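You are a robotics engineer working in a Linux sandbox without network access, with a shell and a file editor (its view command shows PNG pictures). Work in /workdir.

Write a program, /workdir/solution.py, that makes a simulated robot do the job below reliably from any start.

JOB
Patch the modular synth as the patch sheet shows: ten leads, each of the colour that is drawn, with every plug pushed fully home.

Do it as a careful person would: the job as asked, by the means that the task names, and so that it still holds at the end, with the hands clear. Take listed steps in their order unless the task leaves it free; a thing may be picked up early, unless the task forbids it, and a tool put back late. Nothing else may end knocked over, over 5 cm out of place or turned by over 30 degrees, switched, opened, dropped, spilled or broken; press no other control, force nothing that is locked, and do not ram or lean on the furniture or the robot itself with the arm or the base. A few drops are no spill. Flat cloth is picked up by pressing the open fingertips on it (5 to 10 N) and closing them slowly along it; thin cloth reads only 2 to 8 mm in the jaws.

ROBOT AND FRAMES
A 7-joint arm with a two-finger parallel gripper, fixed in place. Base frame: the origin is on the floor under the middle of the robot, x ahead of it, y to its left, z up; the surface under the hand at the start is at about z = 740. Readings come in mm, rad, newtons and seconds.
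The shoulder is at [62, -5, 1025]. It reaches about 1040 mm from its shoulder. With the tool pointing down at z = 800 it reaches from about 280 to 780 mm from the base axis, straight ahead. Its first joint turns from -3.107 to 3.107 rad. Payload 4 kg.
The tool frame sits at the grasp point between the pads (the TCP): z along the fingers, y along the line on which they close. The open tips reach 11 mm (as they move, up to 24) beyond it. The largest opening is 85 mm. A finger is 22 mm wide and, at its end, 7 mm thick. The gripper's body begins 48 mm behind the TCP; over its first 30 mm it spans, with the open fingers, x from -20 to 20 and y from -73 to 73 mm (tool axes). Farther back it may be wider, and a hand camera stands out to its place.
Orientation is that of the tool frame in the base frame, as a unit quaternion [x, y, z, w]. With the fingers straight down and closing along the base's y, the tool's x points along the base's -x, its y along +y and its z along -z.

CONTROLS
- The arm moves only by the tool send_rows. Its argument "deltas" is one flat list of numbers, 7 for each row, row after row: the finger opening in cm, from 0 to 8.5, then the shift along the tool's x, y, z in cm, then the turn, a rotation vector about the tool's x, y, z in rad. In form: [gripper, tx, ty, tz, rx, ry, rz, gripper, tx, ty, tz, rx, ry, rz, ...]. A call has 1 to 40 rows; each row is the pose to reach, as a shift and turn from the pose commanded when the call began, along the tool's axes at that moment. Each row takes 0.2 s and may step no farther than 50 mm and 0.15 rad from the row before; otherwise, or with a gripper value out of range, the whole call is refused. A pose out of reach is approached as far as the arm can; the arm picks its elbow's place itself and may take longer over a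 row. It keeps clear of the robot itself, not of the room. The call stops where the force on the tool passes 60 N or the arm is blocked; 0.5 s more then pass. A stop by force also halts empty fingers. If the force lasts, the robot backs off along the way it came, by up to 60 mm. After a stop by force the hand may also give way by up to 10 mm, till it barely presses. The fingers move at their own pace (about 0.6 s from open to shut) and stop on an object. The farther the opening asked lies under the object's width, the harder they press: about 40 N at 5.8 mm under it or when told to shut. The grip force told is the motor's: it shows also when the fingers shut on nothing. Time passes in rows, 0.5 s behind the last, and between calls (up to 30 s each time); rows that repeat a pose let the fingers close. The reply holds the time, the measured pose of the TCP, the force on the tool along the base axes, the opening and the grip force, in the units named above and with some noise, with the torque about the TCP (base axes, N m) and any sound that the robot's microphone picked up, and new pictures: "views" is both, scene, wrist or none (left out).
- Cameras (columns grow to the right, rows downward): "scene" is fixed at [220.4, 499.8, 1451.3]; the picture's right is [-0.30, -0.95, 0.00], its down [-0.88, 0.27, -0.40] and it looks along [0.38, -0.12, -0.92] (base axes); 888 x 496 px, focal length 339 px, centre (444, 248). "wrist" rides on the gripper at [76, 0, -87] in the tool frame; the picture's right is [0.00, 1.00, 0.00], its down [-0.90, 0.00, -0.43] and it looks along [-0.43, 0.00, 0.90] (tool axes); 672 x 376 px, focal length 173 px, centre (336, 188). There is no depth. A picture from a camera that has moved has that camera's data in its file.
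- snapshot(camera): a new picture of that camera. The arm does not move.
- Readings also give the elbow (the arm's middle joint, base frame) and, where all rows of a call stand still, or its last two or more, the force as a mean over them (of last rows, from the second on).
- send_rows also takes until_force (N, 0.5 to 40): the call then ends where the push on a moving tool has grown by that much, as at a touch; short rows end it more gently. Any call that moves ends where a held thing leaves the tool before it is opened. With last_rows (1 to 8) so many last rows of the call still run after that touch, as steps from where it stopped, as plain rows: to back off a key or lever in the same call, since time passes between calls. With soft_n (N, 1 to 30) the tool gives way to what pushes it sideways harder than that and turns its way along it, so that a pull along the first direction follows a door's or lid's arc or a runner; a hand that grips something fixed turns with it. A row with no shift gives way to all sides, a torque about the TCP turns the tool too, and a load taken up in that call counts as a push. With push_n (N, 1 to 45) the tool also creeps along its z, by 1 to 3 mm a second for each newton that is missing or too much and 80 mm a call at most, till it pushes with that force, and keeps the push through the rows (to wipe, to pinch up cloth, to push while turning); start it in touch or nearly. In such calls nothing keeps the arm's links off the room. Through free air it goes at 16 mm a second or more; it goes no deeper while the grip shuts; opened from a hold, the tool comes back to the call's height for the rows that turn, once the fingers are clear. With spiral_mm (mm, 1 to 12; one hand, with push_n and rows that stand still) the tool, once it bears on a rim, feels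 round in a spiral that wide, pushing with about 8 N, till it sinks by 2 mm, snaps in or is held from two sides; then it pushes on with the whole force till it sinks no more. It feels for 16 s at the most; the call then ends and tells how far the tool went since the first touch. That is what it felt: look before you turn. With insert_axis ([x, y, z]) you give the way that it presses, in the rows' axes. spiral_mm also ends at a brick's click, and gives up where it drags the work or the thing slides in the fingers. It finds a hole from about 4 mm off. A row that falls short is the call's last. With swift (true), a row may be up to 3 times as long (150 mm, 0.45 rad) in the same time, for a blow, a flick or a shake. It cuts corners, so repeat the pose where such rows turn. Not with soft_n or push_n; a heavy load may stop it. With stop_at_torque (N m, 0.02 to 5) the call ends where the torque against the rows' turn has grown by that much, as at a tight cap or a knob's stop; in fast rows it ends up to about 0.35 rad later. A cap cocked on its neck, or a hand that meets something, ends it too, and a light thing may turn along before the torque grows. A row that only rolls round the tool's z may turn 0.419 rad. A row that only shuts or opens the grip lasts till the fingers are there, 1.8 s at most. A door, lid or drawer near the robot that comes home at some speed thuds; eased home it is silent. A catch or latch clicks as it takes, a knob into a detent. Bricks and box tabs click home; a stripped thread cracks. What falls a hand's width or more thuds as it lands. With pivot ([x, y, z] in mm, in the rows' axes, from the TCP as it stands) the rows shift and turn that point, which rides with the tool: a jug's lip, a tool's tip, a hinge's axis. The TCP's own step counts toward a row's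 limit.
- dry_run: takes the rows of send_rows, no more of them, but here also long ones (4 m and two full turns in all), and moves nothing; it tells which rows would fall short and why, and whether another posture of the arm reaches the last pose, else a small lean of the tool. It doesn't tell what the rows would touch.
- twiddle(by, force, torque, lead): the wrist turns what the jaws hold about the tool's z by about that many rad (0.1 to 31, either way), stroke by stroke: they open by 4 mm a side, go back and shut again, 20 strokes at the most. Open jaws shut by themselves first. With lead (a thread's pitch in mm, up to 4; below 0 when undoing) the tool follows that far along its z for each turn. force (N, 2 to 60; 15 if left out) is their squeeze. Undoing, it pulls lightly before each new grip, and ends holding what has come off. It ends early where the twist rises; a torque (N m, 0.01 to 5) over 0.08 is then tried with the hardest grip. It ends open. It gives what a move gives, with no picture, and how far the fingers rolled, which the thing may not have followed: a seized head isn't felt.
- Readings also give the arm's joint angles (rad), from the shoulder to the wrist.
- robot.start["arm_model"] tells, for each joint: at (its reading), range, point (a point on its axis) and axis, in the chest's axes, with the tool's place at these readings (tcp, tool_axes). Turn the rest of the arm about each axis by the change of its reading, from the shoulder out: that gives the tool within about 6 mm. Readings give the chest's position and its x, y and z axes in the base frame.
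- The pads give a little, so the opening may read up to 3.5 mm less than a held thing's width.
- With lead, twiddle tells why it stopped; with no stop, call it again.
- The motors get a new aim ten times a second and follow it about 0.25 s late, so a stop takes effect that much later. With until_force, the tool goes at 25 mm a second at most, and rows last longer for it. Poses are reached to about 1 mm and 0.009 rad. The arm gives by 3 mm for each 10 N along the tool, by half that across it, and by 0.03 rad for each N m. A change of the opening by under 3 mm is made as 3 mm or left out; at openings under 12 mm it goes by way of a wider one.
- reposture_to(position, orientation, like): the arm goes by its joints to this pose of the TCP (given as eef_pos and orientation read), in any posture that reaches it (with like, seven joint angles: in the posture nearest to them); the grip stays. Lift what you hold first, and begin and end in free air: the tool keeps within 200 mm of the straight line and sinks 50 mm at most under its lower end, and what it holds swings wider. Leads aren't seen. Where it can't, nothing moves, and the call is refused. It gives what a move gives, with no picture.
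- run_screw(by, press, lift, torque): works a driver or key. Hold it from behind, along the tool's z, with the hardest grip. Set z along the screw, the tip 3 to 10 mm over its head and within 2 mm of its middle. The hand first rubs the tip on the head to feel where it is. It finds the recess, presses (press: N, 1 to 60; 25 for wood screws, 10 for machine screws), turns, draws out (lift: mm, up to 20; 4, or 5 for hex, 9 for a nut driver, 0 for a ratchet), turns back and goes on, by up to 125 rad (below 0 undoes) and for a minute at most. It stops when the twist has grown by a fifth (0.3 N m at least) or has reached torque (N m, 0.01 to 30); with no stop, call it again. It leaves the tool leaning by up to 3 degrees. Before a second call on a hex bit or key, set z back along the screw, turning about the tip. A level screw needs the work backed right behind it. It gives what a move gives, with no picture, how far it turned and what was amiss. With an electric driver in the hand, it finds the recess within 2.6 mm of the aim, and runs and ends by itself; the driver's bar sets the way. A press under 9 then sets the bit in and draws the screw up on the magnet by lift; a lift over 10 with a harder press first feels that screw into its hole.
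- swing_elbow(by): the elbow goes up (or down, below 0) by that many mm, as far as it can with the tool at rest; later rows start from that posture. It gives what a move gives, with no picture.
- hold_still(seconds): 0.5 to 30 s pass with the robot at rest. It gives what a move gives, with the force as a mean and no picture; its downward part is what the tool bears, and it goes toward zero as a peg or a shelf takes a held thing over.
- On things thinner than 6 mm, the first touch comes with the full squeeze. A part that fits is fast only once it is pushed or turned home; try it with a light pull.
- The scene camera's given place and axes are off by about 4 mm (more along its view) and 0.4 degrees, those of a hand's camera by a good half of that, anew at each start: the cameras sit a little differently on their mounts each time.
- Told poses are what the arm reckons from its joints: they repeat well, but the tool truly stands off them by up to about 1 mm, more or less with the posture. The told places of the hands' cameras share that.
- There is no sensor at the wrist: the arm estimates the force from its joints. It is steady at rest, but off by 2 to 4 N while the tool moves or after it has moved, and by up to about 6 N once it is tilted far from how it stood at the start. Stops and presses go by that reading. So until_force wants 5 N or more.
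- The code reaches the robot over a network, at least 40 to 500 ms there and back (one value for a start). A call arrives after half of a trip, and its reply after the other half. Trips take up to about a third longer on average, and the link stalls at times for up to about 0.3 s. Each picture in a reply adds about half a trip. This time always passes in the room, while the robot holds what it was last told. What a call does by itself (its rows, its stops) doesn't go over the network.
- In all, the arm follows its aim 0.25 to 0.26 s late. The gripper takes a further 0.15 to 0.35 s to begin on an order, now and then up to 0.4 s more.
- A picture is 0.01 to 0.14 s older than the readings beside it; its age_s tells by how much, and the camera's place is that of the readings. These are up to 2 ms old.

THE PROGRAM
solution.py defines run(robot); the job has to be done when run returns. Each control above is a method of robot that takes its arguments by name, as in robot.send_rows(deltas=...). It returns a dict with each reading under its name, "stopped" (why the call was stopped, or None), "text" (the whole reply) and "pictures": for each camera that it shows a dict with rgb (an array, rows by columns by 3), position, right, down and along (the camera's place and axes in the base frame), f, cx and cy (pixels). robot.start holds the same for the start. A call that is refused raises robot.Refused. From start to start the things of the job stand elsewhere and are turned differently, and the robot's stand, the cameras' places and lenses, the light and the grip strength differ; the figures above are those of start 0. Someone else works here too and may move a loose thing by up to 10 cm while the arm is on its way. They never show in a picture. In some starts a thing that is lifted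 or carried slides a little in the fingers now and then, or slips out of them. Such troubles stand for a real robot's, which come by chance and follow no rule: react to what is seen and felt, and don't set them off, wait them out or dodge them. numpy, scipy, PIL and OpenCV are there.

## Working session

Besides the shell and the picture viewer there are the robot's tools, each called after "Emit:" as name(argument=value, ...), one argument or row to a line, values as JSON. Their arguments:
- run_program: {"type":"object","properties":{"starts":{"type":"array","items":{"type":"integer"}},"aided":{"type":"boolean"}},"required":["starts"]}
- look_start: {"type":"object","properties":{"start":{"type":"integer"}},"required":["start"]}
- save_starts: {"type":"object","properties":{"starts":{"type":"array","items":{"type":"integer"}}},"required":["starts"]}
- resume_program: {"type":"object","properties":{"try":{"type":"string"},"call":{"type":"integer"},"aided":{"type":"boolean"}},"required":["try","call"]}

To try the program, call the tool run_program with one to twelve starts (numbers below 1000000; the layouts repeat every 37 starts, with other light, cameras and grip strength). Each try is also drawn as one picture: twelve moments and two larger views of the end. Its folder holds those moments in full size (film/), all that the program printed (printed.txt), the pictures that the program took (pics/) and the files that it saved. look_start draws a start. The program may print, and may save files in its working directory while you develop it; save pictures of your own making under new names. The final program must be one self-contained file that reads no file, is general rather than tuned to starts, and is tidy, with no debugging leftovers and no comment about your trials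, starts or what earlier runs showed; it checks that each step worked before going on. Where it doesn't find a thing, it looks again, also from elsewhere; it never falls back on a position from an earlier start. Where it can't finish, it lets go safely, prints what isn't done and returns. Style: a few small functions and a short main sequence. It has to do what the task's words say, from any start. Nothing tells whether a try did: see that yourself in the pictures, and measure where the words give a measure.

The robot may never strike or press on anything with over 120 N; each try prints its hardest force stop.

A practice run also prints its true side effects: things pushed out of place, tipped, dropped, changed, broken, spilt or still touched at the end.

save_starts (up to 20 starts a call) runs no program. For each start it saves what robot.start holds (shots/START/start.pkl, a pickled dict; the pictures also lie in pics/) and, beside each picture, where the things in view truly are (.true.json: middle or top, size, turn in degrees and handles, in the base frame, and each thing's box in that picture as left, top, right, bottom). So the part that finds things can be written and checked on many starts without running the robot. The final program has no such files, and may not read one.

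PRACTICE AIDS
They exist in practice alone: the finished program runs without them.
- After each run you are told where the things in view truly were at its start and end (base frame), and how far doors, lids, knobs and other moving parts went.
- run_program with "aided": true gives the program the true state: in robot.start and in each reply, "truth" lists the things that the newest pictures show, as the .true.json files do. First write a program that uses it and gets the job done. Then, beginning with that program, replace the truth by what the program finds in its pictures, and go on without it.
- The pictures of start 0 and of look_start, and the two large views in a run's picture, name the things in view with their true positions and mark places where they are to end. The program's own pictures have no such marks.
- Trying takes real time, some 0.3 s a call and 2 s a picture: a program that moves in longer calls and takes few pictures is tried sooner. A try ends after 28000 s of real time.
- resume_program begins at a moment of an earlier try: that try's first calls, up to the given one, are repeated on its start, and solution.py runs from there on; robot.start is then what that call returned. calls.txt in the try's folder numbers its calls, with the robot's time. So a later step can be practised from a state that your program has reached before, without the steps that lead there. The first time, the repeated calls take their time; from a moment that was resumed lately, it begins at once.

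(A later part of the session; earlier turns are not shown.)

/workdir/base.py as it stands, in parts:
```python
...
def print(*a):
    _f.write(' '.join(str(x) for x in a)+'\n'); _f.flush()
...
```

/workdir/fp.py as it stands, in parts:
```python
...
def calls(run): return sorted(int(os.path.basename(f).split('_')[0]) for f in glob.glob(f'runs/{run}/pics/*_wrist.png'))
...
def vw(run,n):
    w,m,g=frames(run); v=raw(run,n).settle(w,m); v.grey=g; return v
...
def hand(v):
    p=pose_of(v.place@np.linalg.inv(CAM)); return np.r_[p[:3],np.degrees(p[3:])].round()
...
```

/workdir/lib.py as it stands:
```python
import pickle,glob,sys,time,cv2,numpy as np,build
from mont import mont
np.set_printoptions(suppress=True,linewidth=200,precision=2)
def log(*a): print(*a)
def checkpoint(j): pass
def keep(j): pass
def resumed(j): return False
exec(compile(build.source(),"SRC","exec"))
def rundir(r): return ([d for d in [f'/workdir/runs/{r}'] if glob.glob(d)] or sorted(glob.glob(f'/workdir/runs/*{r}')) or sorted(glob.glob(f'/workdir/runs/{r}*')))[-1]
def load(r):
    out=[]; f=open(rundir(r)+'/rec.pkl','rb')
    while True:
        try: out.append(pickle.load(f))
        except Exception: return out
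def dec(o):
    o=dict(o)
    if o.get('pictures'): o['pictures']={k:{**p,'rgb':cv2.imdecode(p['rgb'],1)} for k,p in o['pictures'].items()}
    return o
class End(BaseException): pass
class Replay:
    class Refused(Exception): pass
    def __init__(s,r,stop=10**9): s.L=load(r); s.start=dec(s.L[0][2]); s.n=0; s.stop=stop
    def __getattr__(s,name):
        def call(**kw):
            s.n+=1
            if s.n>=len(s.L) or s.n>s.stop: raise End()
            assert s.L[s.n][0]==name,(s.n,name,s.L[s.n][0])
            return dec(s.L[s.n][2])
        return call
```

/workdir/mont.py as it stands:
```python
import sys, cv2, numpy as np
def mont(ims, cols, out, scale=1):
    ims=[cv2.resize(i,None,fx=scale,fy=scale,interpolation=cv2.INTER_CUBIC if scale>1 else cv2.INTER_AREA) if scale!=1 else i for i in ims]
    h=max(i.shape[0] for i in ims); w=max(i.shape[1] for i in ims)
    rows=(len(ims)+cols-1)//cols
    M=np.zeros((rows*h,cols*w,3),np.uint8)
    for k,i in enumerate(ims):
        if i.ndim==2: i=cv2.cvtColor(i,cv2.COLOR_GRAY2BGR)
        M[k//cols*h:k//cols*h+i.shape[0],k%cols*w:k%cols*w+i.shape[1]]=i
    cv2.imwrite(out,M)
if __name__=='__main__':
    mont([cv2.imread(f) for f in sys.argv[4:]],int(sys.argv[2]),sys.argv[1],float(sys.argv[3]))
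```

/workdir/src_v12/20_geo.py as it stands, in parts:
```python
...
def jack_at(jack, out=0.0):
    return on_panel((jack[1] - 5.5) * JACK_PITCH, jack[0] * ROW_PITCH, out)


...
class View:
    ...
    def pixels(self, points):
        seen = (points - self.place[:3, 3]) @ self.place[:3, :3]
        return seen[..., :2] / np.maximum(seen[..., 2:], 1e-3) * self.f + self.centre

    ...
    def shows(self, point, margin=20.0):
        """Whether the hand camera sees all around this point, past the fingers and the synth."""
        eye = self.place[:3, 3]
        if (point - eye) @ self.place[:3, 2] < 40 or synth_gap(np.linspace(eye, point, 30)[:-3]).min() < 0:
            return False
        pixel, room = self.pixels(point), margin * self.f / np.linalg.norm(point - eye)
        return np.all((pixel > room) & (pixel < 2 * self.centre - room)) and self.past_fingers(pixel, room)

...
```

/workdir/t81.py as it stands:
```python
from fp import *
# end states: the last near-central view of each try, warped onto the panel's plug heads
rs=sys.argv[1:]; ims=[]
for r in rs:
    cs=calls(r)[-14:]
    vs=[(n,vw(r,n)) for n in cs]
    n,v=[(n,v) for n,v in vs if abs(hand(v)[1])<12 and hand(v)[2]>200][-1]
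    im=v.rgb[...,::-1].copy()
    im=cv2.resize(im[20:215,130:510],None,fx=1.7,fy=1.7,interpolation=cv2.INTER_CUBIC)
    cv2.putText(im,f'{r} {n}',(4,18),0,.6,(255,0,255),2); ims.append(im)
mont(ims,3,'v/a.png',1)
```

```bash
cd /workdir; cp solution.py /tmp/keep_final.py; cmp solution.py final_v12.py; for r in 258 222 223 227 229 270 238 243 245 234; do echo == $r; cat runs/040_start$r/printed.txt | tail -5; done; head -c 600 cordlib.py; sed -i 's/mont(ims,3/mont(ims,3/' t81.py
```

```text
== 258
== 222
== 223
== 227
== 229
== 270
== 238
== 243
== 245
== 234
from lib import *
import lib
def views_of(run,calls,state):
    st=pickle.load(open(state,'rb'))[1]; L=load(run); out=[]
    for c in calls:
        v=View(dec(L[c][2])['pictures']['wrist']).settle(st['work'],st['mount']); v.grey=st['grey']; out.append(v)
    return out
BGR=dict(red=(0,0,230),yellow=(0,190,230),green=(0,160,0),blue=(230,80,0),white=(255,255,255))
def plot(cords,extra=(),s=1.0):
    top=np.full((int(380*s),int(700*s),3),110,np.uint8); side=np.full((int(380*s),int(260*s),3),110,np.uint8)
    T=lambda p:(int((350-p[1])*s),int((80-p[0])*s)); S=lambda p:(int((10+p[2])*s),int((80-p[
```

```bash
cd /workdir; head -30 lib.py; python3 t81.py 040_start{258,222,223,227,229,270,238,243,245,234} 2>&1 | grep -v fit; cmp solution.py final_v12.py
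```

```text
import pickle,glob,sys,time,cv2,numpy as np,build
from mont import mont
np.set_printoptions(suppress=True,linewidth=200,precision=2)
def log(*a): print(*a)
def checkpoint(j): pass
def keep(j): pass
def resumed(j): return False
exec(compile(build.source(),"SRC","exec"))
def rundir(r): return ([d for d in [f'/workdir/runs/{r}'] if glob.glob(d)] or sorted(glob.glob(f'/workdir/runs/*{r}')) or sorted(glob.glob(f'/workdir/runs/{r}*')))[-1]
def load(r):
    out=[]; f=open(rundir(r)+'/rec.pkl','rb')
    while True:
        try: out.append(pickle.load(f))
        except Exception: return out
def dec(o):
    o=dict(o)
    if o.get('pictures'): o['pictures']={k:{**p,'rgb':cv2.imdecode(p['rgb'],1)} for k,p in o['pictures'].items()}
    return o
class End(BaseException): pass
class Replay:
    class Refused(Exception): pass
    def __init__(s,r,stop=10**9): s.L=load(r); s.start=dec(s.L[0][2]); s.n=0; s.stop=stop
    def __getattr__(s,name):
        def call(**kw):
            s.n+=1
            if s.n>=len(s.L) or s.n>s.stop: raise End()
            assert s.L[s.n][0]==name,(s.n,name,s.L[s.n][0])
            return dec(s.L[s.n][2])
        return call
```

View /workdir/v/a.png

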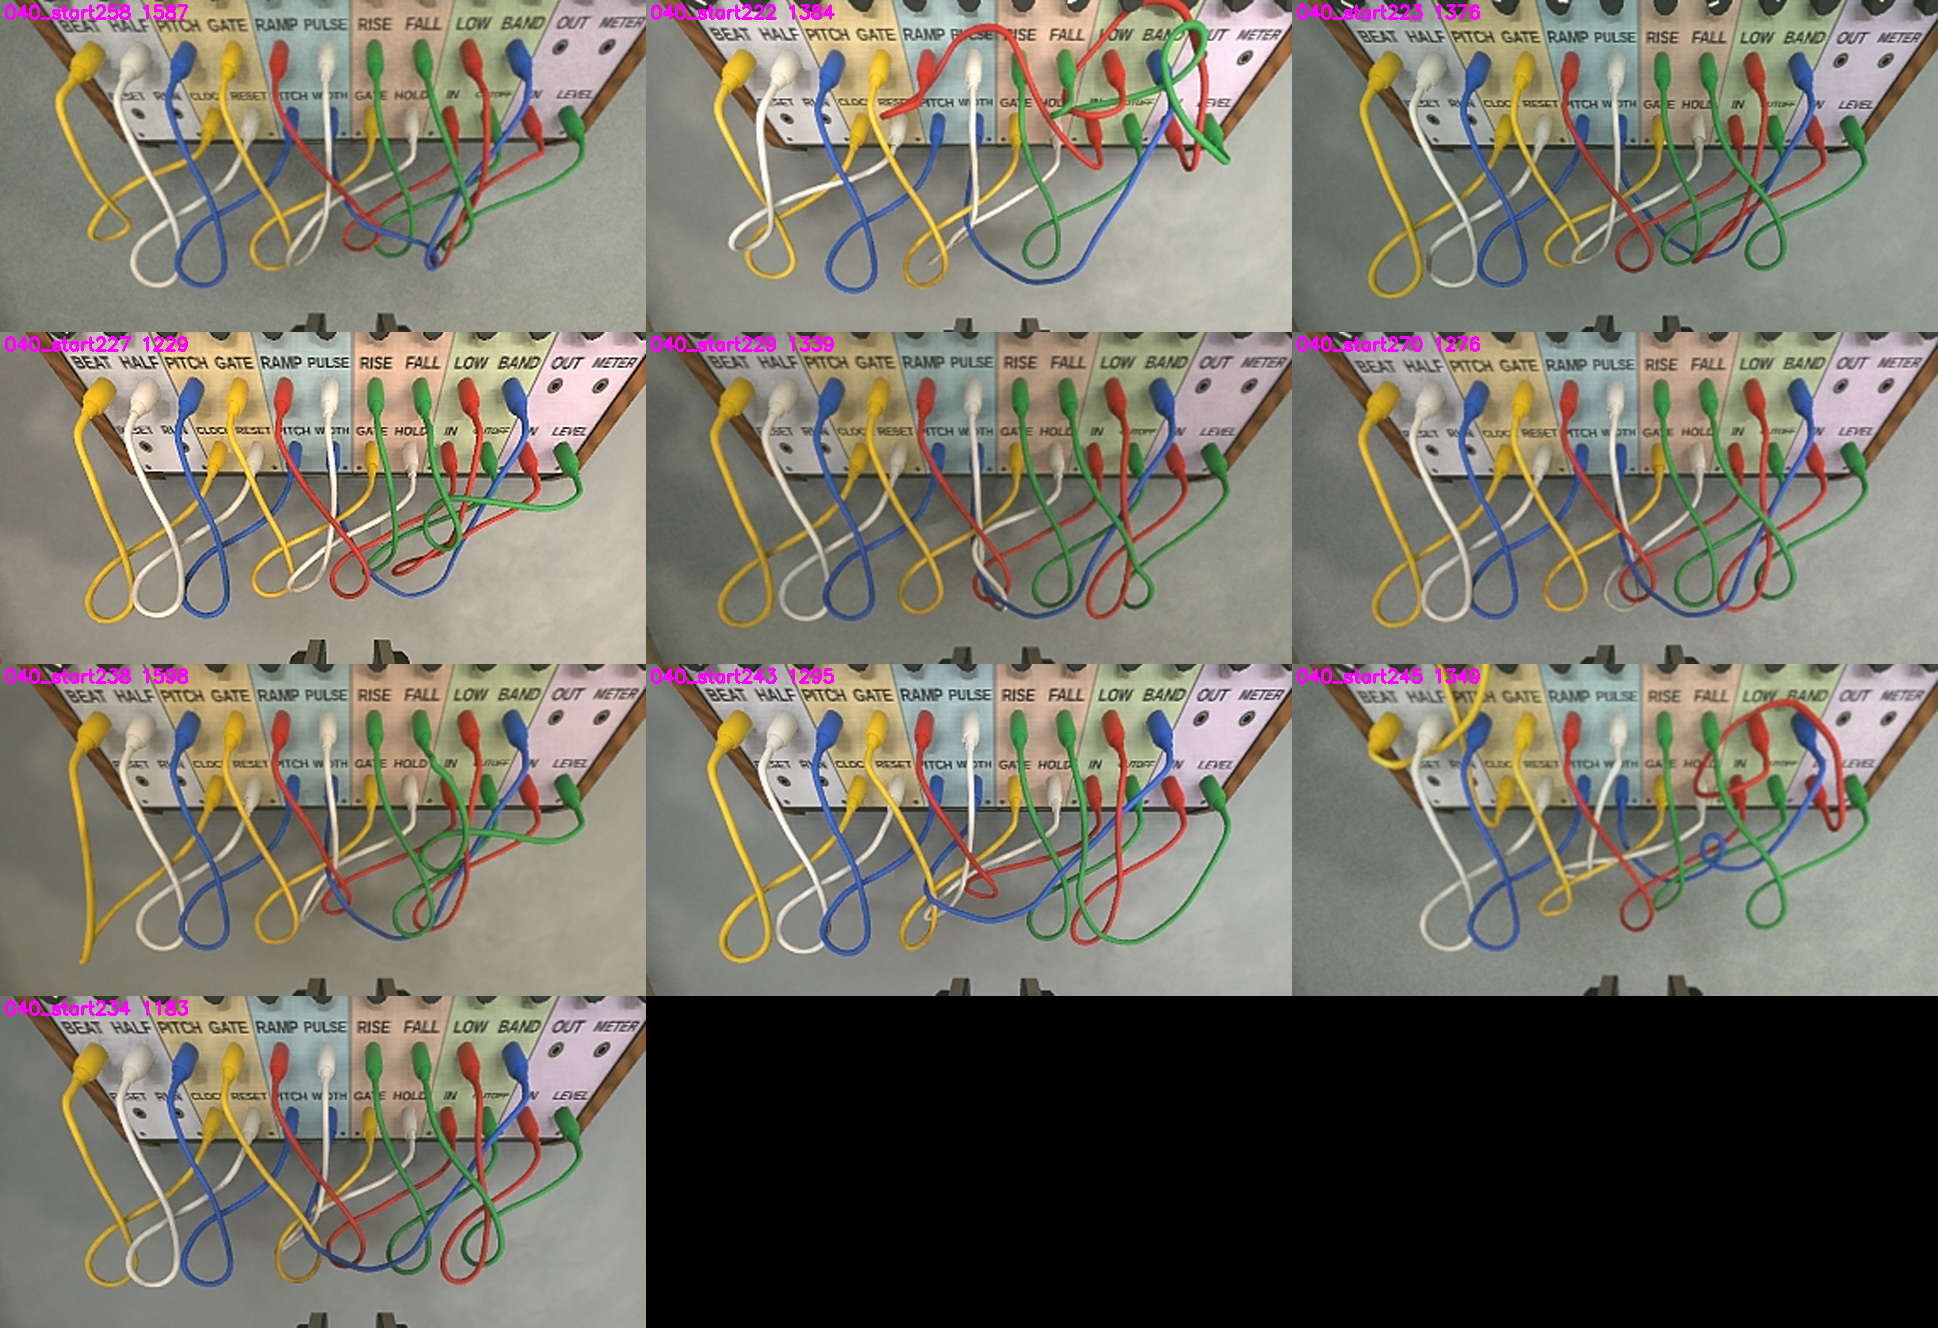

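```bash
cd /workdir; grep -n "def push_home" -B75 -A75 solution.py | sed -n 1,190p
```

```text
1187-    (plug, _), path = plan_grasp(arm, plugs, views, min(urge, 8) if tether is not None else urge)
1188-    try:
1189-        plug, views = look_closely(arm, colour, plug, path[:-2])
1190-        take(arm, plug, views, urge, tether)
1191-    except Trouble:
1192-        arm.shunned.append(plug[:3])
1193-        raise
1194-    return plug
1195-
1196-
1197-def peel(arm):
1198-    """Lifts the held lead off those that lie under it, so that it will not plough through them."""
1199-    for x, y in ((-110, 0), (-150, 0), (-170, 80)):
1200-        path = first_in_reach(arm, rank(arm, [[np.r_[x, arm.pose[1] + y, 280, arm.pose[3:] * (1, 1, tilt)]] for tilt in (1, 0.6, 0.2)]))
1201-        if path:
1202-            return arm.go(*path)
1203-
1204-
1205-def put_down(arm, path, tether=None):
1206-    """Lays the held plug on the table at the end of the path and backs off, warily if it could hang on and tug at the synth."""
1207-    arm.go(*path[:-1], step=35)
1208-    lower_to(arm, path[-1])
1209-    arm.grip(OPEN)
1210-    arm.held, arm.wary = None, arm.wary or tether is not None
1211-    arm.go(shifted(arm.pose, 14 * UP), shifted(arm.pose, 28 * UP - 30 * matrix(arm.pose)[:3, 2]))
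1212-
1213-
1214-def ferry(arm, lanes, overhang=0):
1215-    """Lays the held lead out along the first of the lanes that it can be carried to, and returns that."""
1216-    for lane in lanes:
1217-        path = plan_ferry(arm, arm.held, lane, overhang)
1218-        if path:
1219-            put_down(arm, path)
1220-            return lane
1221-    raise Trouble("no way to a lane")
1222-
1223-
1224-def tip_offset(arm, grip, jack):
1225-    """Where the held plug's tip is from the jack, along the grip's axes."""
1226-    return grip_axes(grip) @ (apply(arm.hand, grip[1]) - jack_at(jack))
1227-
1228-
1229-def feel_for_jack(arm, grip, jack):
1230-    """Pokes straight at the panel, in a widening pattern, till the pin sinks in. Returns the aim."""
1231-    pattern = [(1.45 * i, 1.7 * (j + i % 2 / 2) - 0.4) for i in range(-3, 4) for j in range(-5, 6)]
1232-    blocked, touches = 0, []
1233-    for aside in sorted(pattern, key=lambda p: np.hypot(1.4 * p[0], p[1] + 0.41))[:31]:
1234-        drawn = shifted(arm.pose, max(tip_offset(arm, grip, jack)[2] + 3, 5 * bool(blocked), 0) * NORMAL)
1235-        if arm.rows(between([arm.pose, drawn, seat(grip, jack, 4, aside)], 8.0), until_force=9):
1236-            arm.recentre(1.2)
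1237-            arm.rows([seat(grip, jack, out, aside) for out in np.arange(2.6, -8.3, -1.2)], until_force=9)
1238-        depth = tip_offset(arm, grip, jack)[2]
1239-        sunk = not arm.reply["stopped"] or touches and depth > touches[-1] + 2.5
1240-        if arm.heard("snap") or sunk and depth > 3.3 and arm.width >= 9:
1241-            return aside
1242-        blocked += depth < -3
1243-        touches += [depth] * int(depth >= -3)
1244-        if arm.width < 9 or blocked > 3 or len(touches) > 3 and min(touches[-3:]) > touches[0] + 1.6:
1245-            raise Trouble("the plug slipped or is held up")
1246-    raise Trouble("the pin did not find the jack")
1247-
1248-
1249-def push(arm, grip, jack, aside, force):
1250-    """Pushes the plug in, unless it has snapped home already, eases off and opens the fingers a little."""
1251-    before = tip_offset(arm, grip, jack)
1252-    if not arm.heard("snap"):
1253-        arm.rows([seat(grip, jack, -depth, aside) for depth in np.arange(before[2] + 1.5, 17 + 0.45 * force, 1.2)], until_force=force)
1254-    across, up, depth = tip_offset(arm, grip, jack)
1255-    if not arm.heard("snap") and (depth < 5 or np.hypot(across - before[0], up - before[1]) > 3.3):
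1256-        raise Trouble("the pin is not in the jack")
1257-    arm.rows([seat(grip, jack, -depth, (across, up))])
1258-    arm.grip(17)
1259-    arm.recentre(1.2)
1260-
1261-
1262:def push_home(arm, grip, jack, aside):
1263-    """Pushes the plug till it snaps home, with a fresh grip whenever it sticks."""
1264-    for force in (18, 22, 28, 32, 32):
1265-        push(arm, grip, jack, aside, force)
1266-        if arm.heard("snap"):
1267-            return
1268-        grip, aside = (grip[0], grip[1] * (1, 0, 1)), (0, 0)
1269-        arm.rows([seat(grip, jack, -9)])
1270-        arm.grip(0)
1271-        if arm.width < 9:
1272-            break
1273-    raise Trouble("the plug did not snap in")
1274-
1275-
1276-def draw_off(arm):
1277-    """Takes the open fingers off a plug in its jack, and warily up out of the cords' reach."""
1278-    clear, arm.held, arm.wary = clear_of(arm.pose), None, True
1279-    arm.go(clear, pose_deg(clear[0] - 20, clear[1], HIGH + 45, 0, 15))
1280-    arm.wary = False
1281-
1282-
1283-def pull_out(arm, jack, seated):
1284-    """Takes a plug again at the pose in which it was let go, and draws it out of its jack."""
1285-    arm.wary = True
1286-    if not travel(arm, clear_of(seated), opening=17):
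1287-        raise Trouble("no way to the plug")
1288-    arm.go(seated)
1289-    close_on(arm, np.r_[jack_at(jack, HALF_BODY), 0, np.pi / 4])
1290-    arm.rows(between([seated, shifted(seated, 22 * NORMAL)], 1.5), until_force=25)
1291-    if not arm.heard("pop"):
1292-        arm.rows(between([arm.pose, seated], 1.5), until_force=25)
1293-        arm.grip(17)
1294-        draw_off(arm)
1295-        raise Trouble("the plug does not come out")
1296-    arm.wary = False
1297-
1298-
1299-def wriggle(arm, roll, tilt):
1300-    """Gives slack to a cord that has caught the empty hand, narrows and turns the hand, and draws it back."""
1301-    slack = np.r_[arm.pose[:3] - 20 * UP, 0.7 * arm.pose[3] - 0.4, deg(roll), deg(tilt)]
1302-    with contextlib.suppress(Trouble):
1303-        if is_free(arm, slack):
1304-            arm.go(slack, opening=10)
1305-        arm.go(shifted(arm.pose, 30 * UP - 60 * matrix(arm.pose)[:3, 2]))
1306-
1307-
1308-# ---------------------------------------------------------------- the job
1309-
1310-def lies_aside(plug):
1311-    """Whether a plug's lead is in the lanes or beside the synth on the right, where it is in no other's way."""
1312-    return plug[1] < (-190 if plug[0] > 80 * np.cos(plug[3]) else -345)
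1313-
1314-
1315-class Job:
1316-    """What is known of the patch and its leads: the jacks filled, and the latest views of the table."""
1317-
1318-    def __init__(self, arm, patch):
1319-        self.arm, self.patch, self.lanes, self.dice = arm, patch, list(LANES), np.random.default_rng(0)
1320-        self.colours = {jack: colour for colour, lower, upper in patch for jack in ((LOWER, lower), (UPPER, upper))}
1321-        self.mates = {jack: mate for _, lower, upper in patch for jack, mate in itertools.permutations([(LOWER, lower), (UPPER, upper)])}
1322-        self.filled, self.seats, self.views, self.cords, self.buried, self.tether = set(), {}, [], {}, {}, None
1323-
1324-    def look_round(self, places):
1325-        arm = self.arm
1326-        for k, (roll, tilt) in enumerate(WRIGGLES):
1327-            with contextlib.suppress(Trouble):
1328-                straighten(arm)
1329-                route = sorted(places, key=lambda place: place[1], reverse=bool(arm.pose[1] > -90 or k % 2))
1330-                self.views = look_from(arm, [pose_deg(x, y, HIGH, 0, tilt) for x, y, tilt in route])
1331-                if self.views:
1332-                    arm.wary = False
1333-                    return
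1334-            wriggle(arm, roll, tilt)
1335-        raise Trouble("the hand does not come free to survey the table")
1336-
1337-    def follow_synth(self):
```

```bash
cd /workdir; head -5 runs/040_start245/calls.txt | cut -c1-300; grep -n "push_n" runs/040_start245/calls.txt | cut -c1-260 | tail -24
```

```text
1 0.2 s snapshot
2 0.7 s snapshot
3 9.7 s reposture_to
4 10.1 s dry_run
5 13.3 s send_rows
```

```bash
cd /workdir; cut -d' ' -f4- runs/040_start245/calls.txt | sort | uniq -c | sort -rn | head -20; python3 fp.py 040_start245 1080 1400; ls runs/040_start245/pics | head -3; cat runs/040_start245/pics/1349_wrist.json
```

```text
    847 send_rows
    383 dry_run
     45 swing_elbow
      2 snapshot
      2 reposture_to
1087 . 1089 . 1091 . 1093 . 1095 . 1097 . 1100 [-139.  -88.   88. -118.    0.   33.]
1102 [-167.  -74.   82. -118.   23.   33.]
1105 [-111. -103.   81. -117.  -23.   33.]
1113 [-137.  -85.   85. -117.    0.   36.]
1130 . 1132 . 1134 . 1136 . 1138 . 1140 . 1144 [  45. -533.   74.    0.    0.   50.]
1146 [  44. -507.   69.    0.  -23.   50.]
1156 [-111. -530.  281.   -2.   -0.   48.]
1169 . 1171 . 1173 . 1175 . 1177 . 1179 . 1183 [-223. -211.   92. -111.    0.   31.]
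1186 [-239. -204.   91. -112.   13.   31.]
1188 [-193. -222.   85. -112.  -23.   31.]
1195 [-223. -207.   89. -110.   -0.   34.]
1229 . 1231 . 1233 . 1235 . 1237 . 1239 . 1241 [ -45. -462.   89.  -27.    0.   31.]
1243 [ -60. -491.   84.  -26.   23.   30.]
1245 [ -30. -434.   82.  -27.  -23.   31.]
1261 . 1263 . 1265 . 1267 . 1269 . 1271 . 1277 [-162. -459.   79.  -18.   -0.   45.]
1279 [-171. -485.   74.  -18.   23.   45.]
1288 [-111. -462.  281.  -13.    0.   48.]
1301 . 1303 . 1305 . 1307 . 1309 . 1311 . 1315 [-196. -205.   81. -135.    0.   43.]
1317 [-216. -185.   75. -136.   23.   42.]
1319 [-176. -226.   74. -135.  -23.   43.]
1326 [-190. -204.   76. -138.   -0.   48.]
1345 . 1347 . 1349 . 1351 . 1353 . 1355 . 000_scene.json
000_scene.png
000_wrist.json
{"position": [442.5, 403.7, 1052.3], "right": [0.7422, -0.6702, -0.0006], "down": [-0.639, -0.7079, 0.3012], "along": [-0.2023, -0.2231, -0.9535], "f": 173.0, "cx": 336.0, "cy": 188.0, "age_s": 0.04}
```

```bash
cd /workdir; ls runs | tr '\n' ' '; ls runs/*/rec.pkl | wc -l; grep -n "sounds" src/*.py
```

```text
002_start4 004_start1 005_start1 006_start1 007_start0 007_start1 007_start10 007_start12 007_start23 007_start3 007_start8 008_start1 009_start0 010_start0 011_start0 012_start0 012_start1 013_start0 013_start1 013_start3 014_start1 015_start0 015_start1 015_start3 016_start0 016_start1 016_start3 016_start8 017_start0 017_start1 017_start3 017_start8 018_start0 018_start1 018_start10 018_start12 018_start3 018_start8 019_start0 019_start1 019_start10 019_start12 019_start23 019_start3 019_start4 019_start8 020_start10 020_start12 020_start2 020_start4 020_start5 020_start6 020_start7 020_start8 021_start10 021_start11 021_start13 021_start14 021_start15 021_start16 021_start17 021_start18 021_start19 021_start20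 021_start5 021_start9 022_start21 022_start22 022_start24 022_start37 022_start38 022_start40 022_start42 022_start43 022_start47 022_start54 022_start56 022_start57 023_start119 023_start157 023_start195 023_start21 023_start233 023_start271 023_start40 023_start43 023_start58 023_start81 024_start14 024_start21 024_start22 024_start271 024_start40 024_start42 024_start43 024_start52 024_start53 024_start54 024_start84 024_start93 025_start118 025_start74 025_start75 025_start76 025_start78 025_start82 025_start83 025_start85 025_start87 025_start92 025_start94 025_start97 026_start97 027_start97 028_start97 029_start97 030_start97 031_start83 032_start83 033_start97 034_start113 034_start115 034_start117 034_start120 034_start121 034_start123 034_start125 034_start129 034_start131 034_start134 034_start135 034_start155 035_start115 036_start25 036_start26 036_start27 036_start28 036_start29 036_start30 036_start31 036_start32 036_start33 036_start34 036_start35 036_start36 038_start34 039_start188 039_start194 039_start199 039_start204 039_start210 039_start212 039_start214 039_start216 039_start219 039_start221 040_start222 040_start223 040_start227 040_start229 040_start234 040_start238 040_start243 040_start245 040_start258 040_start270 125
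src/30_arm.py:53:        self.sounds, self.shunned, self.held, self.wary, self.yaw = [], [], None, False, 0.0
src/30_arm.py:61:        self.sounds.append(str(reply.get("heard")))
src/30_arm.py:65:        return sum(sound.count(word) for sound in self.sounds)
src/80_job.py:56:        arm.sounds.clear()
```

```bash
cd /workdir; cat > t82.py <<'E'
from lib import *
import collections
C=collections.Counter()
for d in sorted(glob.glob('runs/034_*')+glob.glob('runs/025_*')):
    L=load(d.split('/')[1])
    for name,kw,o in L:
        if isinstance(o,dict) and o.get('heard'): C[str(o['heard'])[:150]]+=1
print(C.most_common(30))
print([k for k in L[5][2]] if isinstance(L[5][2],dict) else L[5])
print(sum('truth' in o for _,_,o in L if isinstance(o,dict)))
E
timeout 500 python3 t82.py; ls runs/034_start113; cat dev_head.py | head -60
```

```text
[('snap', 456), ('thud', 4)]
['stopped', 'text', 'clock', 'eef_pos', 'orientation', 'ft_force', 'torque', 'grip_width', 'gripper_force', 'joint angles', 'elbow', "joints allow a turn about the tool's z of", 'chest position', 'chest axes', 'pictures']
0
calls.txt
cords_1005.pkl
cords_101.pkl
cords_1085.pkl
cords_1119.pkl
cords_1151.pkl
cords_1197.pkl
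cords_1240.pkl
cords_1277.pkl
cords_1317.pkl
cords_132.pkl
cords_164.pkl
cords_195.pkl
cords_227.pkl
cords_257.pkl
cords_302.pkl
cords_344.pkl
cords_36.pkl
cords_381.pkl
cords_420.pkl
cords_469.pkl
cords_512.pkl
cords_555.pkl
cords_592.pkl
cords_625.pkl
cords_655.pkl
cords_687.pkl
cords_69.pkl
cords_725.pkl
cords_756.pkl
cords_792.pkl
cords_836.pkl
cords_879.pkl
cords_921.pkl
cords_962.pkl
dbg.txt
film
film.png
pics
printed.txt
rec.pkl
solution.py
state_1005.pkl
state_101.pkl
state_1085.pkl
state_1119.pkl
state_1151.pkl
state_1197.pkl
state_1240.pkl
state_1277.pkl
state_132.pkl
state_164.pkl
state_195.pkl
state_227.pkl
state_257.pkl
state_302.pkl
state_344.pkl
state_36.pkl
state_381.pkl
state_420.pkl
state_469.pkl
state_512.pkl
state_555.pkl
state_592.pkl
state_625.pkl
state_655.pkl
state_687.pkl
state_69.pkl
state_725.pkl
state_756.pkl
state_792.pkl
state_836.pkl
state_879.pkl
state_921.pkl
state_962.pkl
import pickle as _pk, time as _time, os as _os
import numpy as _np, cv2 as _cv
_np.set_printoptions(suppress=True, linewidth=200, precision=2)
_f = open('dbg.txt', 'w'); _n = [0, 0.]; _t0 = _time.time()
def log(*a):
    _f.write(f'[{_n[0]} {_n[1]:.0f}s {_time.time()-_t0:.0f}r] ' + ' '.join(str(x) for x in a) + '\n'); _f.flush()
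_RES = _pk.load(open(_RESUME, 'rb')) if _RESUME else None
def _plain(o): return {k: v for k, v in o.__dict__.items() if k not in ('robot', 'joints', 'arm', 'reply', 'views')}
def checkpoint(job):
    _pk.dump(({k: v for k, v in job.arm.robot.start.items() if k in ('arm_model', 'chest position')}, _plain(job.arm), _plain(job)), open(f'state_{_n[0]}.pkl', 'wb'))
def keep(job):
    _pk.dump((job.cords, job.arm.work, job.arm.mount, job.arm.grey), open(f'cords_{_n[0]}.pkl', 'wb'))
def resumed(job):
    if _RES:
        job.arm.__dict__.update(_RES[1]); job.__dict__.update(_RES[2]); job.survey()
    return bool(_RES)
class Rec:
    def __init__(s, robot):
        s.r = robot; s.Refused = robot.Refused; s.start = {**(_RES[0] if _RES else {}), **robot.start}; s.f = open('rec.pkl', 'wb'); s.put('start', {}, robot.start)
    def put(s, name, kw, o):
        o = dict(o)
        if o.get('pictures'):
            o['pictures'] = {k: {**p, 'rgb': _cv.imencode('.png', p['rgb'])[1]} for k, p in o['pictures'].items()}
        _pk.dump((name, kw, o), s.f); s.f.flush(); _n[1] = o.get('clock', _n[1])
    def __getattr__(s, name):
        def call(**kw):
            o = getattr(s.r, name)(**kw); _n[0] += 1; s.put(name, kw, o); return o
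        return call
```

```bash
cd /workdir; cat > t83.py <<'E'
from fp import *
r='040_start245'
ims=[]
for n in [1132,1134,1136,1171,1173,1175,1231,1233,1235,1263,1265,1267,1303,1305,1307,1347,1349,1351]:
    v=vw(r,n); h=hand(v)
    if abs(h[1]+60)>75: continue
    p=v.pixels(jack_at((1,8),10)); x,y=p.round().astype(int)
    im=cv2.resize(np.pad(v.rgb[...,::-1],((60,60),(60,60),(0,0)))[y+60-30:y+60+40,x+60-50:x+60+50],None,fx=4.5,fy=4.5,interpolation=cv2.INTER_CUBIC)
    cv2.putText(im,f'{n} {int(h[1])}',(4,18),0,.6,(255,0,255),2); ims.append(im)
mont(ims,4,'v/a.png',1)
E
python3 t83.py; sed -n 1125,1165p runs/040_start245/calls.txt | tr '\n' ';'
```

```text
1125 2560.0 s send_rows;1126 2562.0 s send_rows;1127 2564.1 s send_rows;1128 2566.9 s send_rows;1129 2570.4 s send_rows;1130 2571.4 s send_rows;1131 2573.3 s send_rows;1132 2574.3 s send_rows;1133 2576.0 s send_rows;1134 2579.3 s send_rows;1135 2580.4 s send_rows;1136 2582.5 s send_rows;1137 2583.5 s send_rows;1138 2585.2 s send_rows;1139 2588.9 s send_rows;1140 2589.9 s send_rows;1141 2591.8 s send_rows;1142 2592.8 s send_rows;1143 2594.5 s send_rows;1144 2598.4 s send_rows;1145 2599.4 s send_rows;1146 2601.3 s send_rows;1147 2602.3 s send_rows;1148 2604.0 s send_rows;1149 2607.8 s send_rows;1150 2608.8 s send_rows;1151 2610.7 s send_rows;1152 2617.6 s send_rows;1153 2618.9 s swing_elbow;1154 2619.4 s dry_run;1155 2622.4 s send_rows;1156 2623.0 s dry_run;1157 2625.3 s send_rows;1158 2625.9 s dry_run;1159 2628.0 s send_rows;1160 2628.7 s dry_run;1161 2630.7 s send_rows;1162 2631.3 s dry_run;1163 2633.5 s send_rows;1164 2634.1 s dry_run;1165 2636.6 s send_rows;
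```

View /workdir/v/a.png

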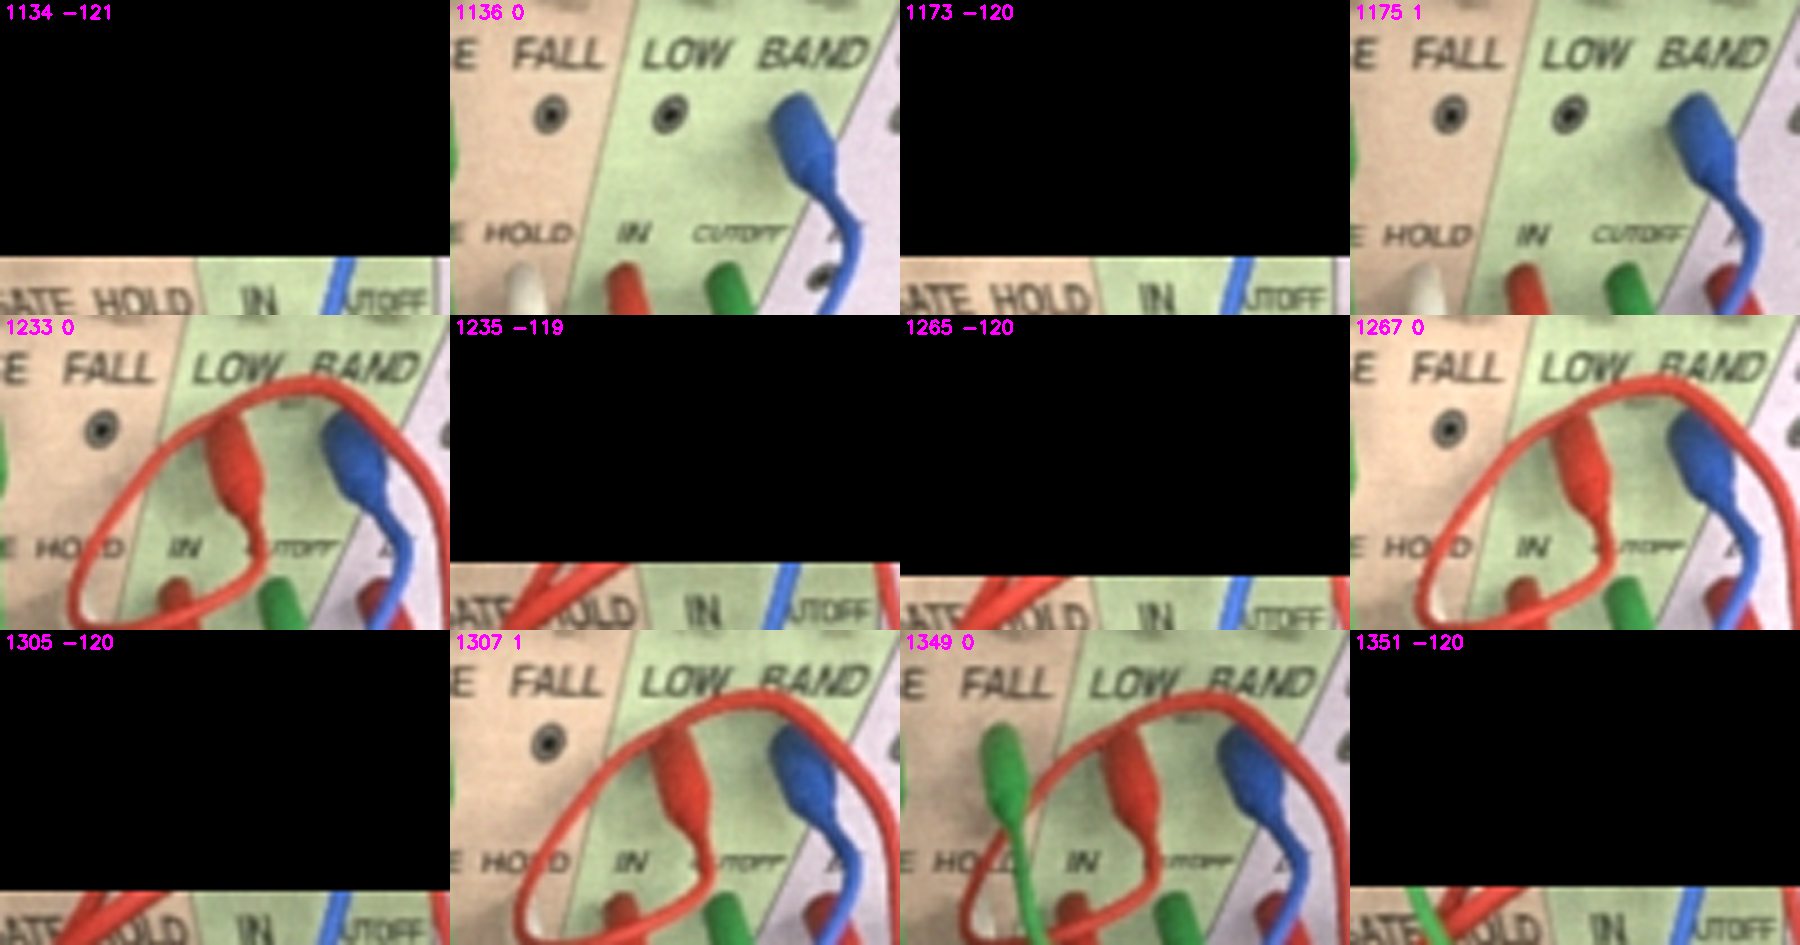

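```bash
cd /workdir; cat > t83.py <<'E'
from fp import *
r='040_start245'
ims=[]
for n in [c for c in calls(r) if c>=1229]:
    v=vw(r,n); h=hand(v)
    P=jack_at((1,8),8)
    if not v.shows(P,8): continue
    d=np.linalg.norm(P-v.place[:3,3])
    p=v.pixels(P); x,y=p.round().astype(int); w=int(45*173/d*1.3)
    im=np.pad(v.rgb[...,::-1],((200,200),(200,200),(0,0)))[y+200-w:y+200+w,x+200-w:x+200+w]
    im=cv2.resize(im,(380,380),interpolation=cv2.INTER_CUBIC)
    cv2.putText(im,f'{n} {h[:3].astype(int)} d{d:.0f}',(4,18),0,.5,(255,0,255),1); ims.append(im)
mont(ims[:20],5,'v/a.png',1)
E
python3 t83.py
```

```text
(no output)
```

View /workdir/v/a.png

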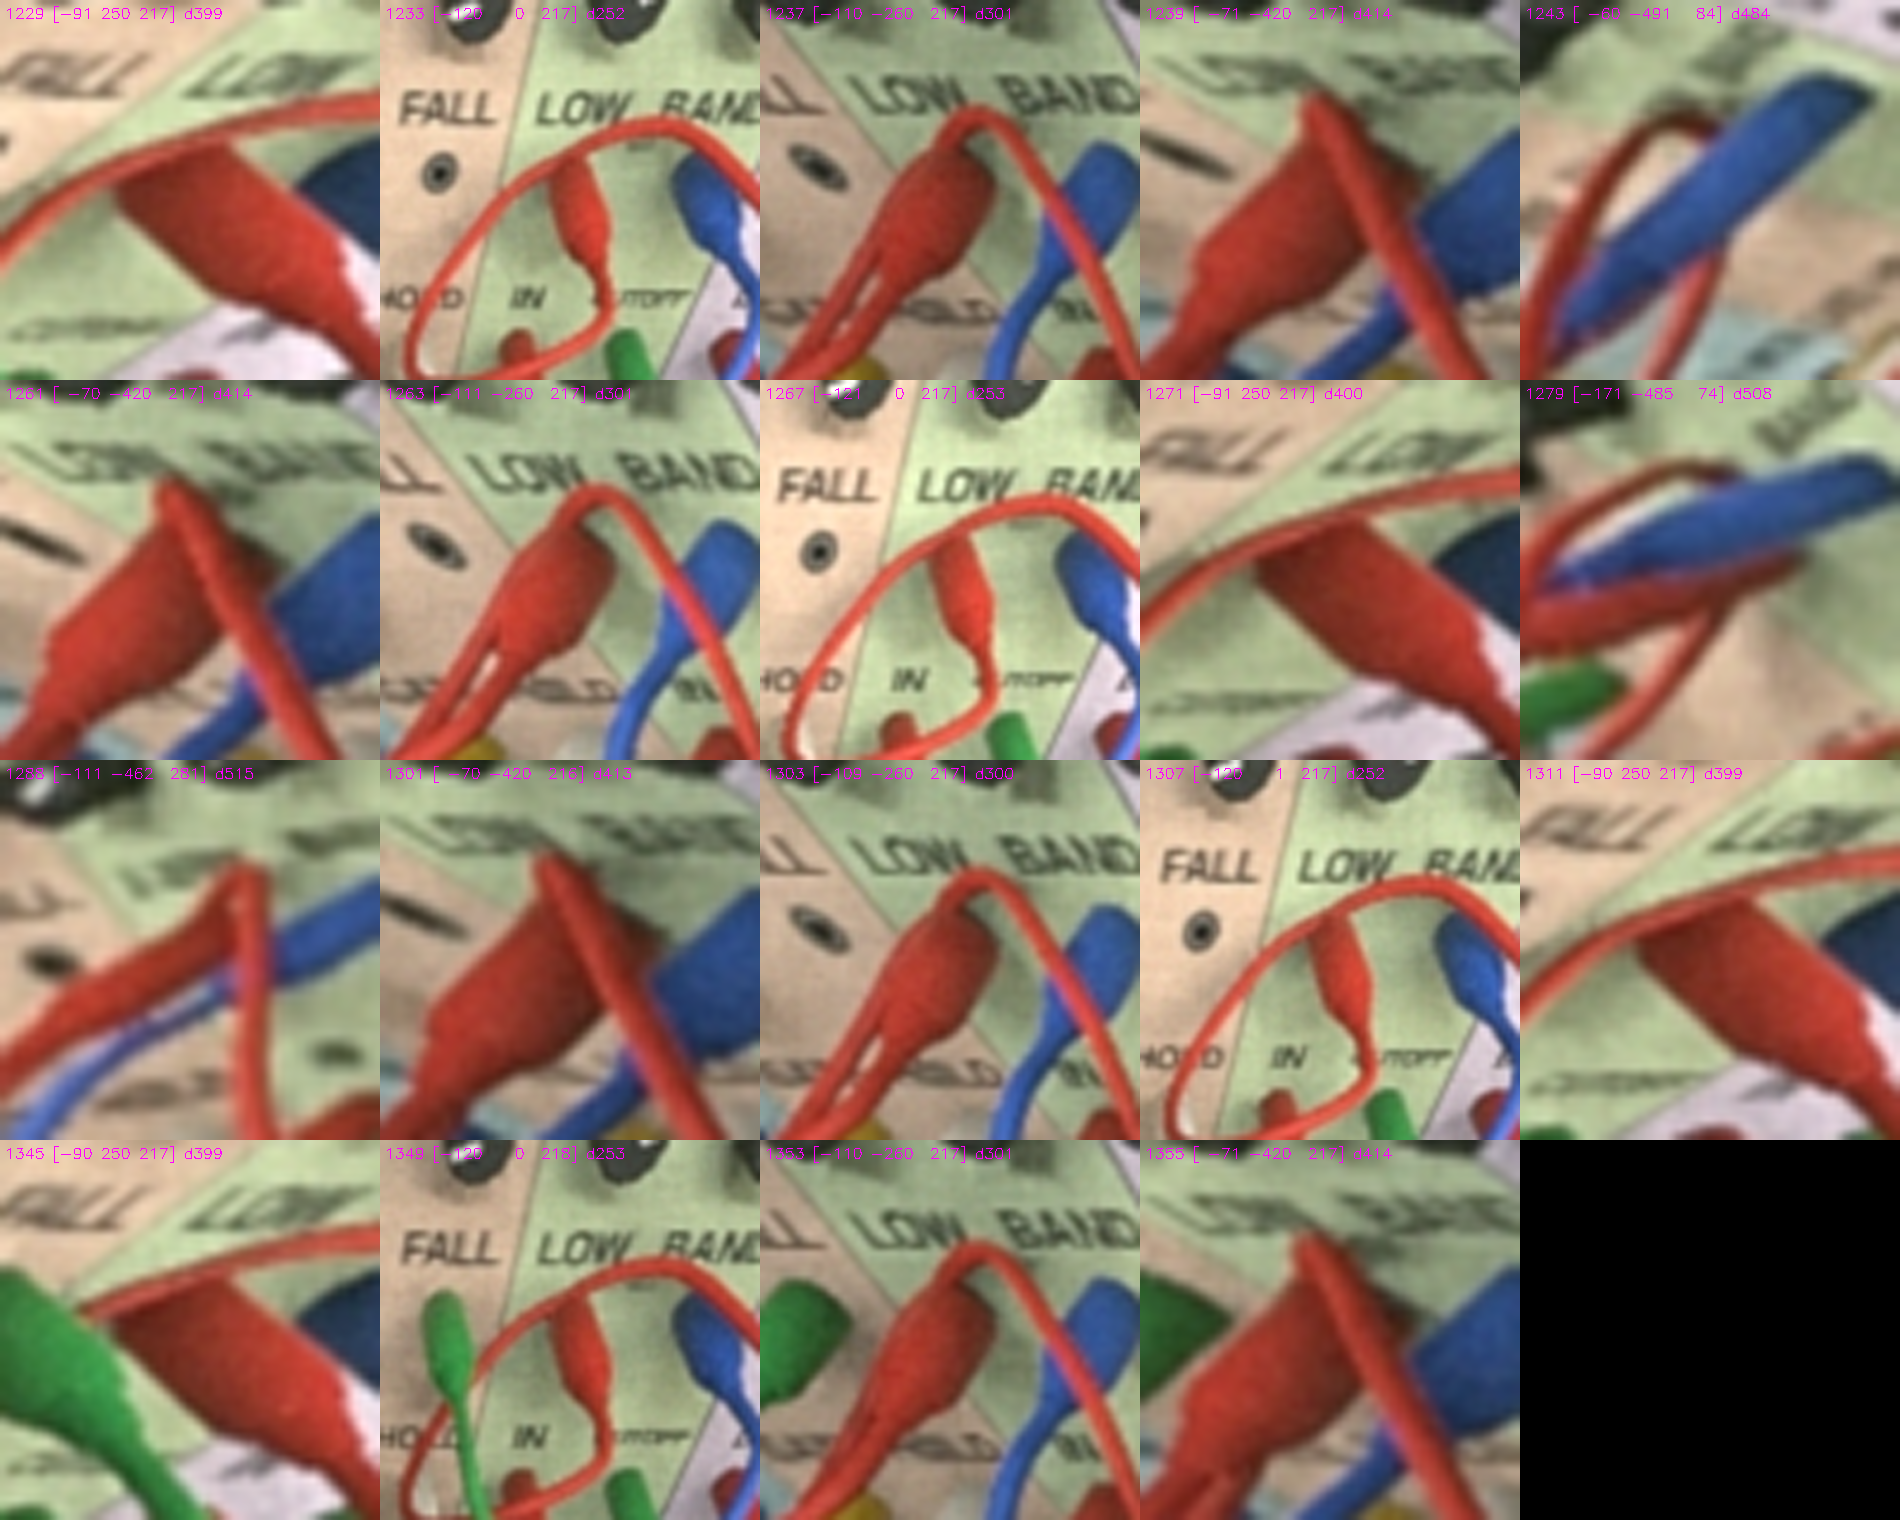

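```bash
cd /workdir; cat > t84.py <<'E'
from lib import *
import collections
C=collections.Counter(); rare=[]
for d in sorted(glob.glob('runs/034_*')+glob.glob('runs/025_*')+glob.glob('runs/024_*')+glob.glob('runs/023_*')):
    if not glob.glob(d+'/rec.pkl'): continue
    L=load(d.split('/')[1]); seq=[]; last=-99
    for i,(name,kw,o) in enumerate(L):
        f=kw.get('until_force')
        if name=='send_rows' and f in (18,22,28,32):
            if f==18: 
                if seq: C[('fail',len(seq))]+=1; rare.append((d,last,'fail',seq))
                seq=[]
            seq.append(f); last=i
        if isinstance(o,dict) and 'snap' in str(o.get('heard')):
            C[('ok',len(seq))]+=1
            if len(seq)>=3: rare.append((d,i,'ok',seq))
            seq=[]
print(sorted(C.items()))
for x in rare: print(x)
E
timeout 550 python3 t84.py
```

```text
[(('fail', 1), 5), (('fail', 2), 1), (('fail', 5), 3), (('ok', 1), 611), (('ok', 2), 79), (('ok', 3), 5), (('ok', 5), 1)]
('runs/024_start14', 351, 'fail', [18])
('runs/024_start14', 1230, 'ok', [18, 22, 28])
('runs/024_start14', 1411, 'fail', [18])
('runs/024_start14', 1543, 'ok', [18, 22, 28])
('runs/024_start43', 601, 'fail', [18])
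('runs/024_start93', 381, 'ok', [18, 22, 28])
('runs/025_start118', 1039, 'fail', [18, 22, 28, 32, 32])
('runs/025_start118', 1104, 'ok', [18, 22, 28])
('runs/025_start74', 1023, 'ok', [18, 22, 28, 32, 32])
('runs/025_start78', 1264, 'fail', [18, 22, 28, 32, 32])
('runs/025_start78', 1499, 'fail', [18, 22])
('runs/025_start92', 669, 'fail', [18])
('runs/025_start94', 1200, 'fail', [18])
('runs/025_start94', 1512, 'fail', [18, 22, 28, 32, 32])
('runs/034_start131', 1482, 'ok', [18, 22, 28])
```

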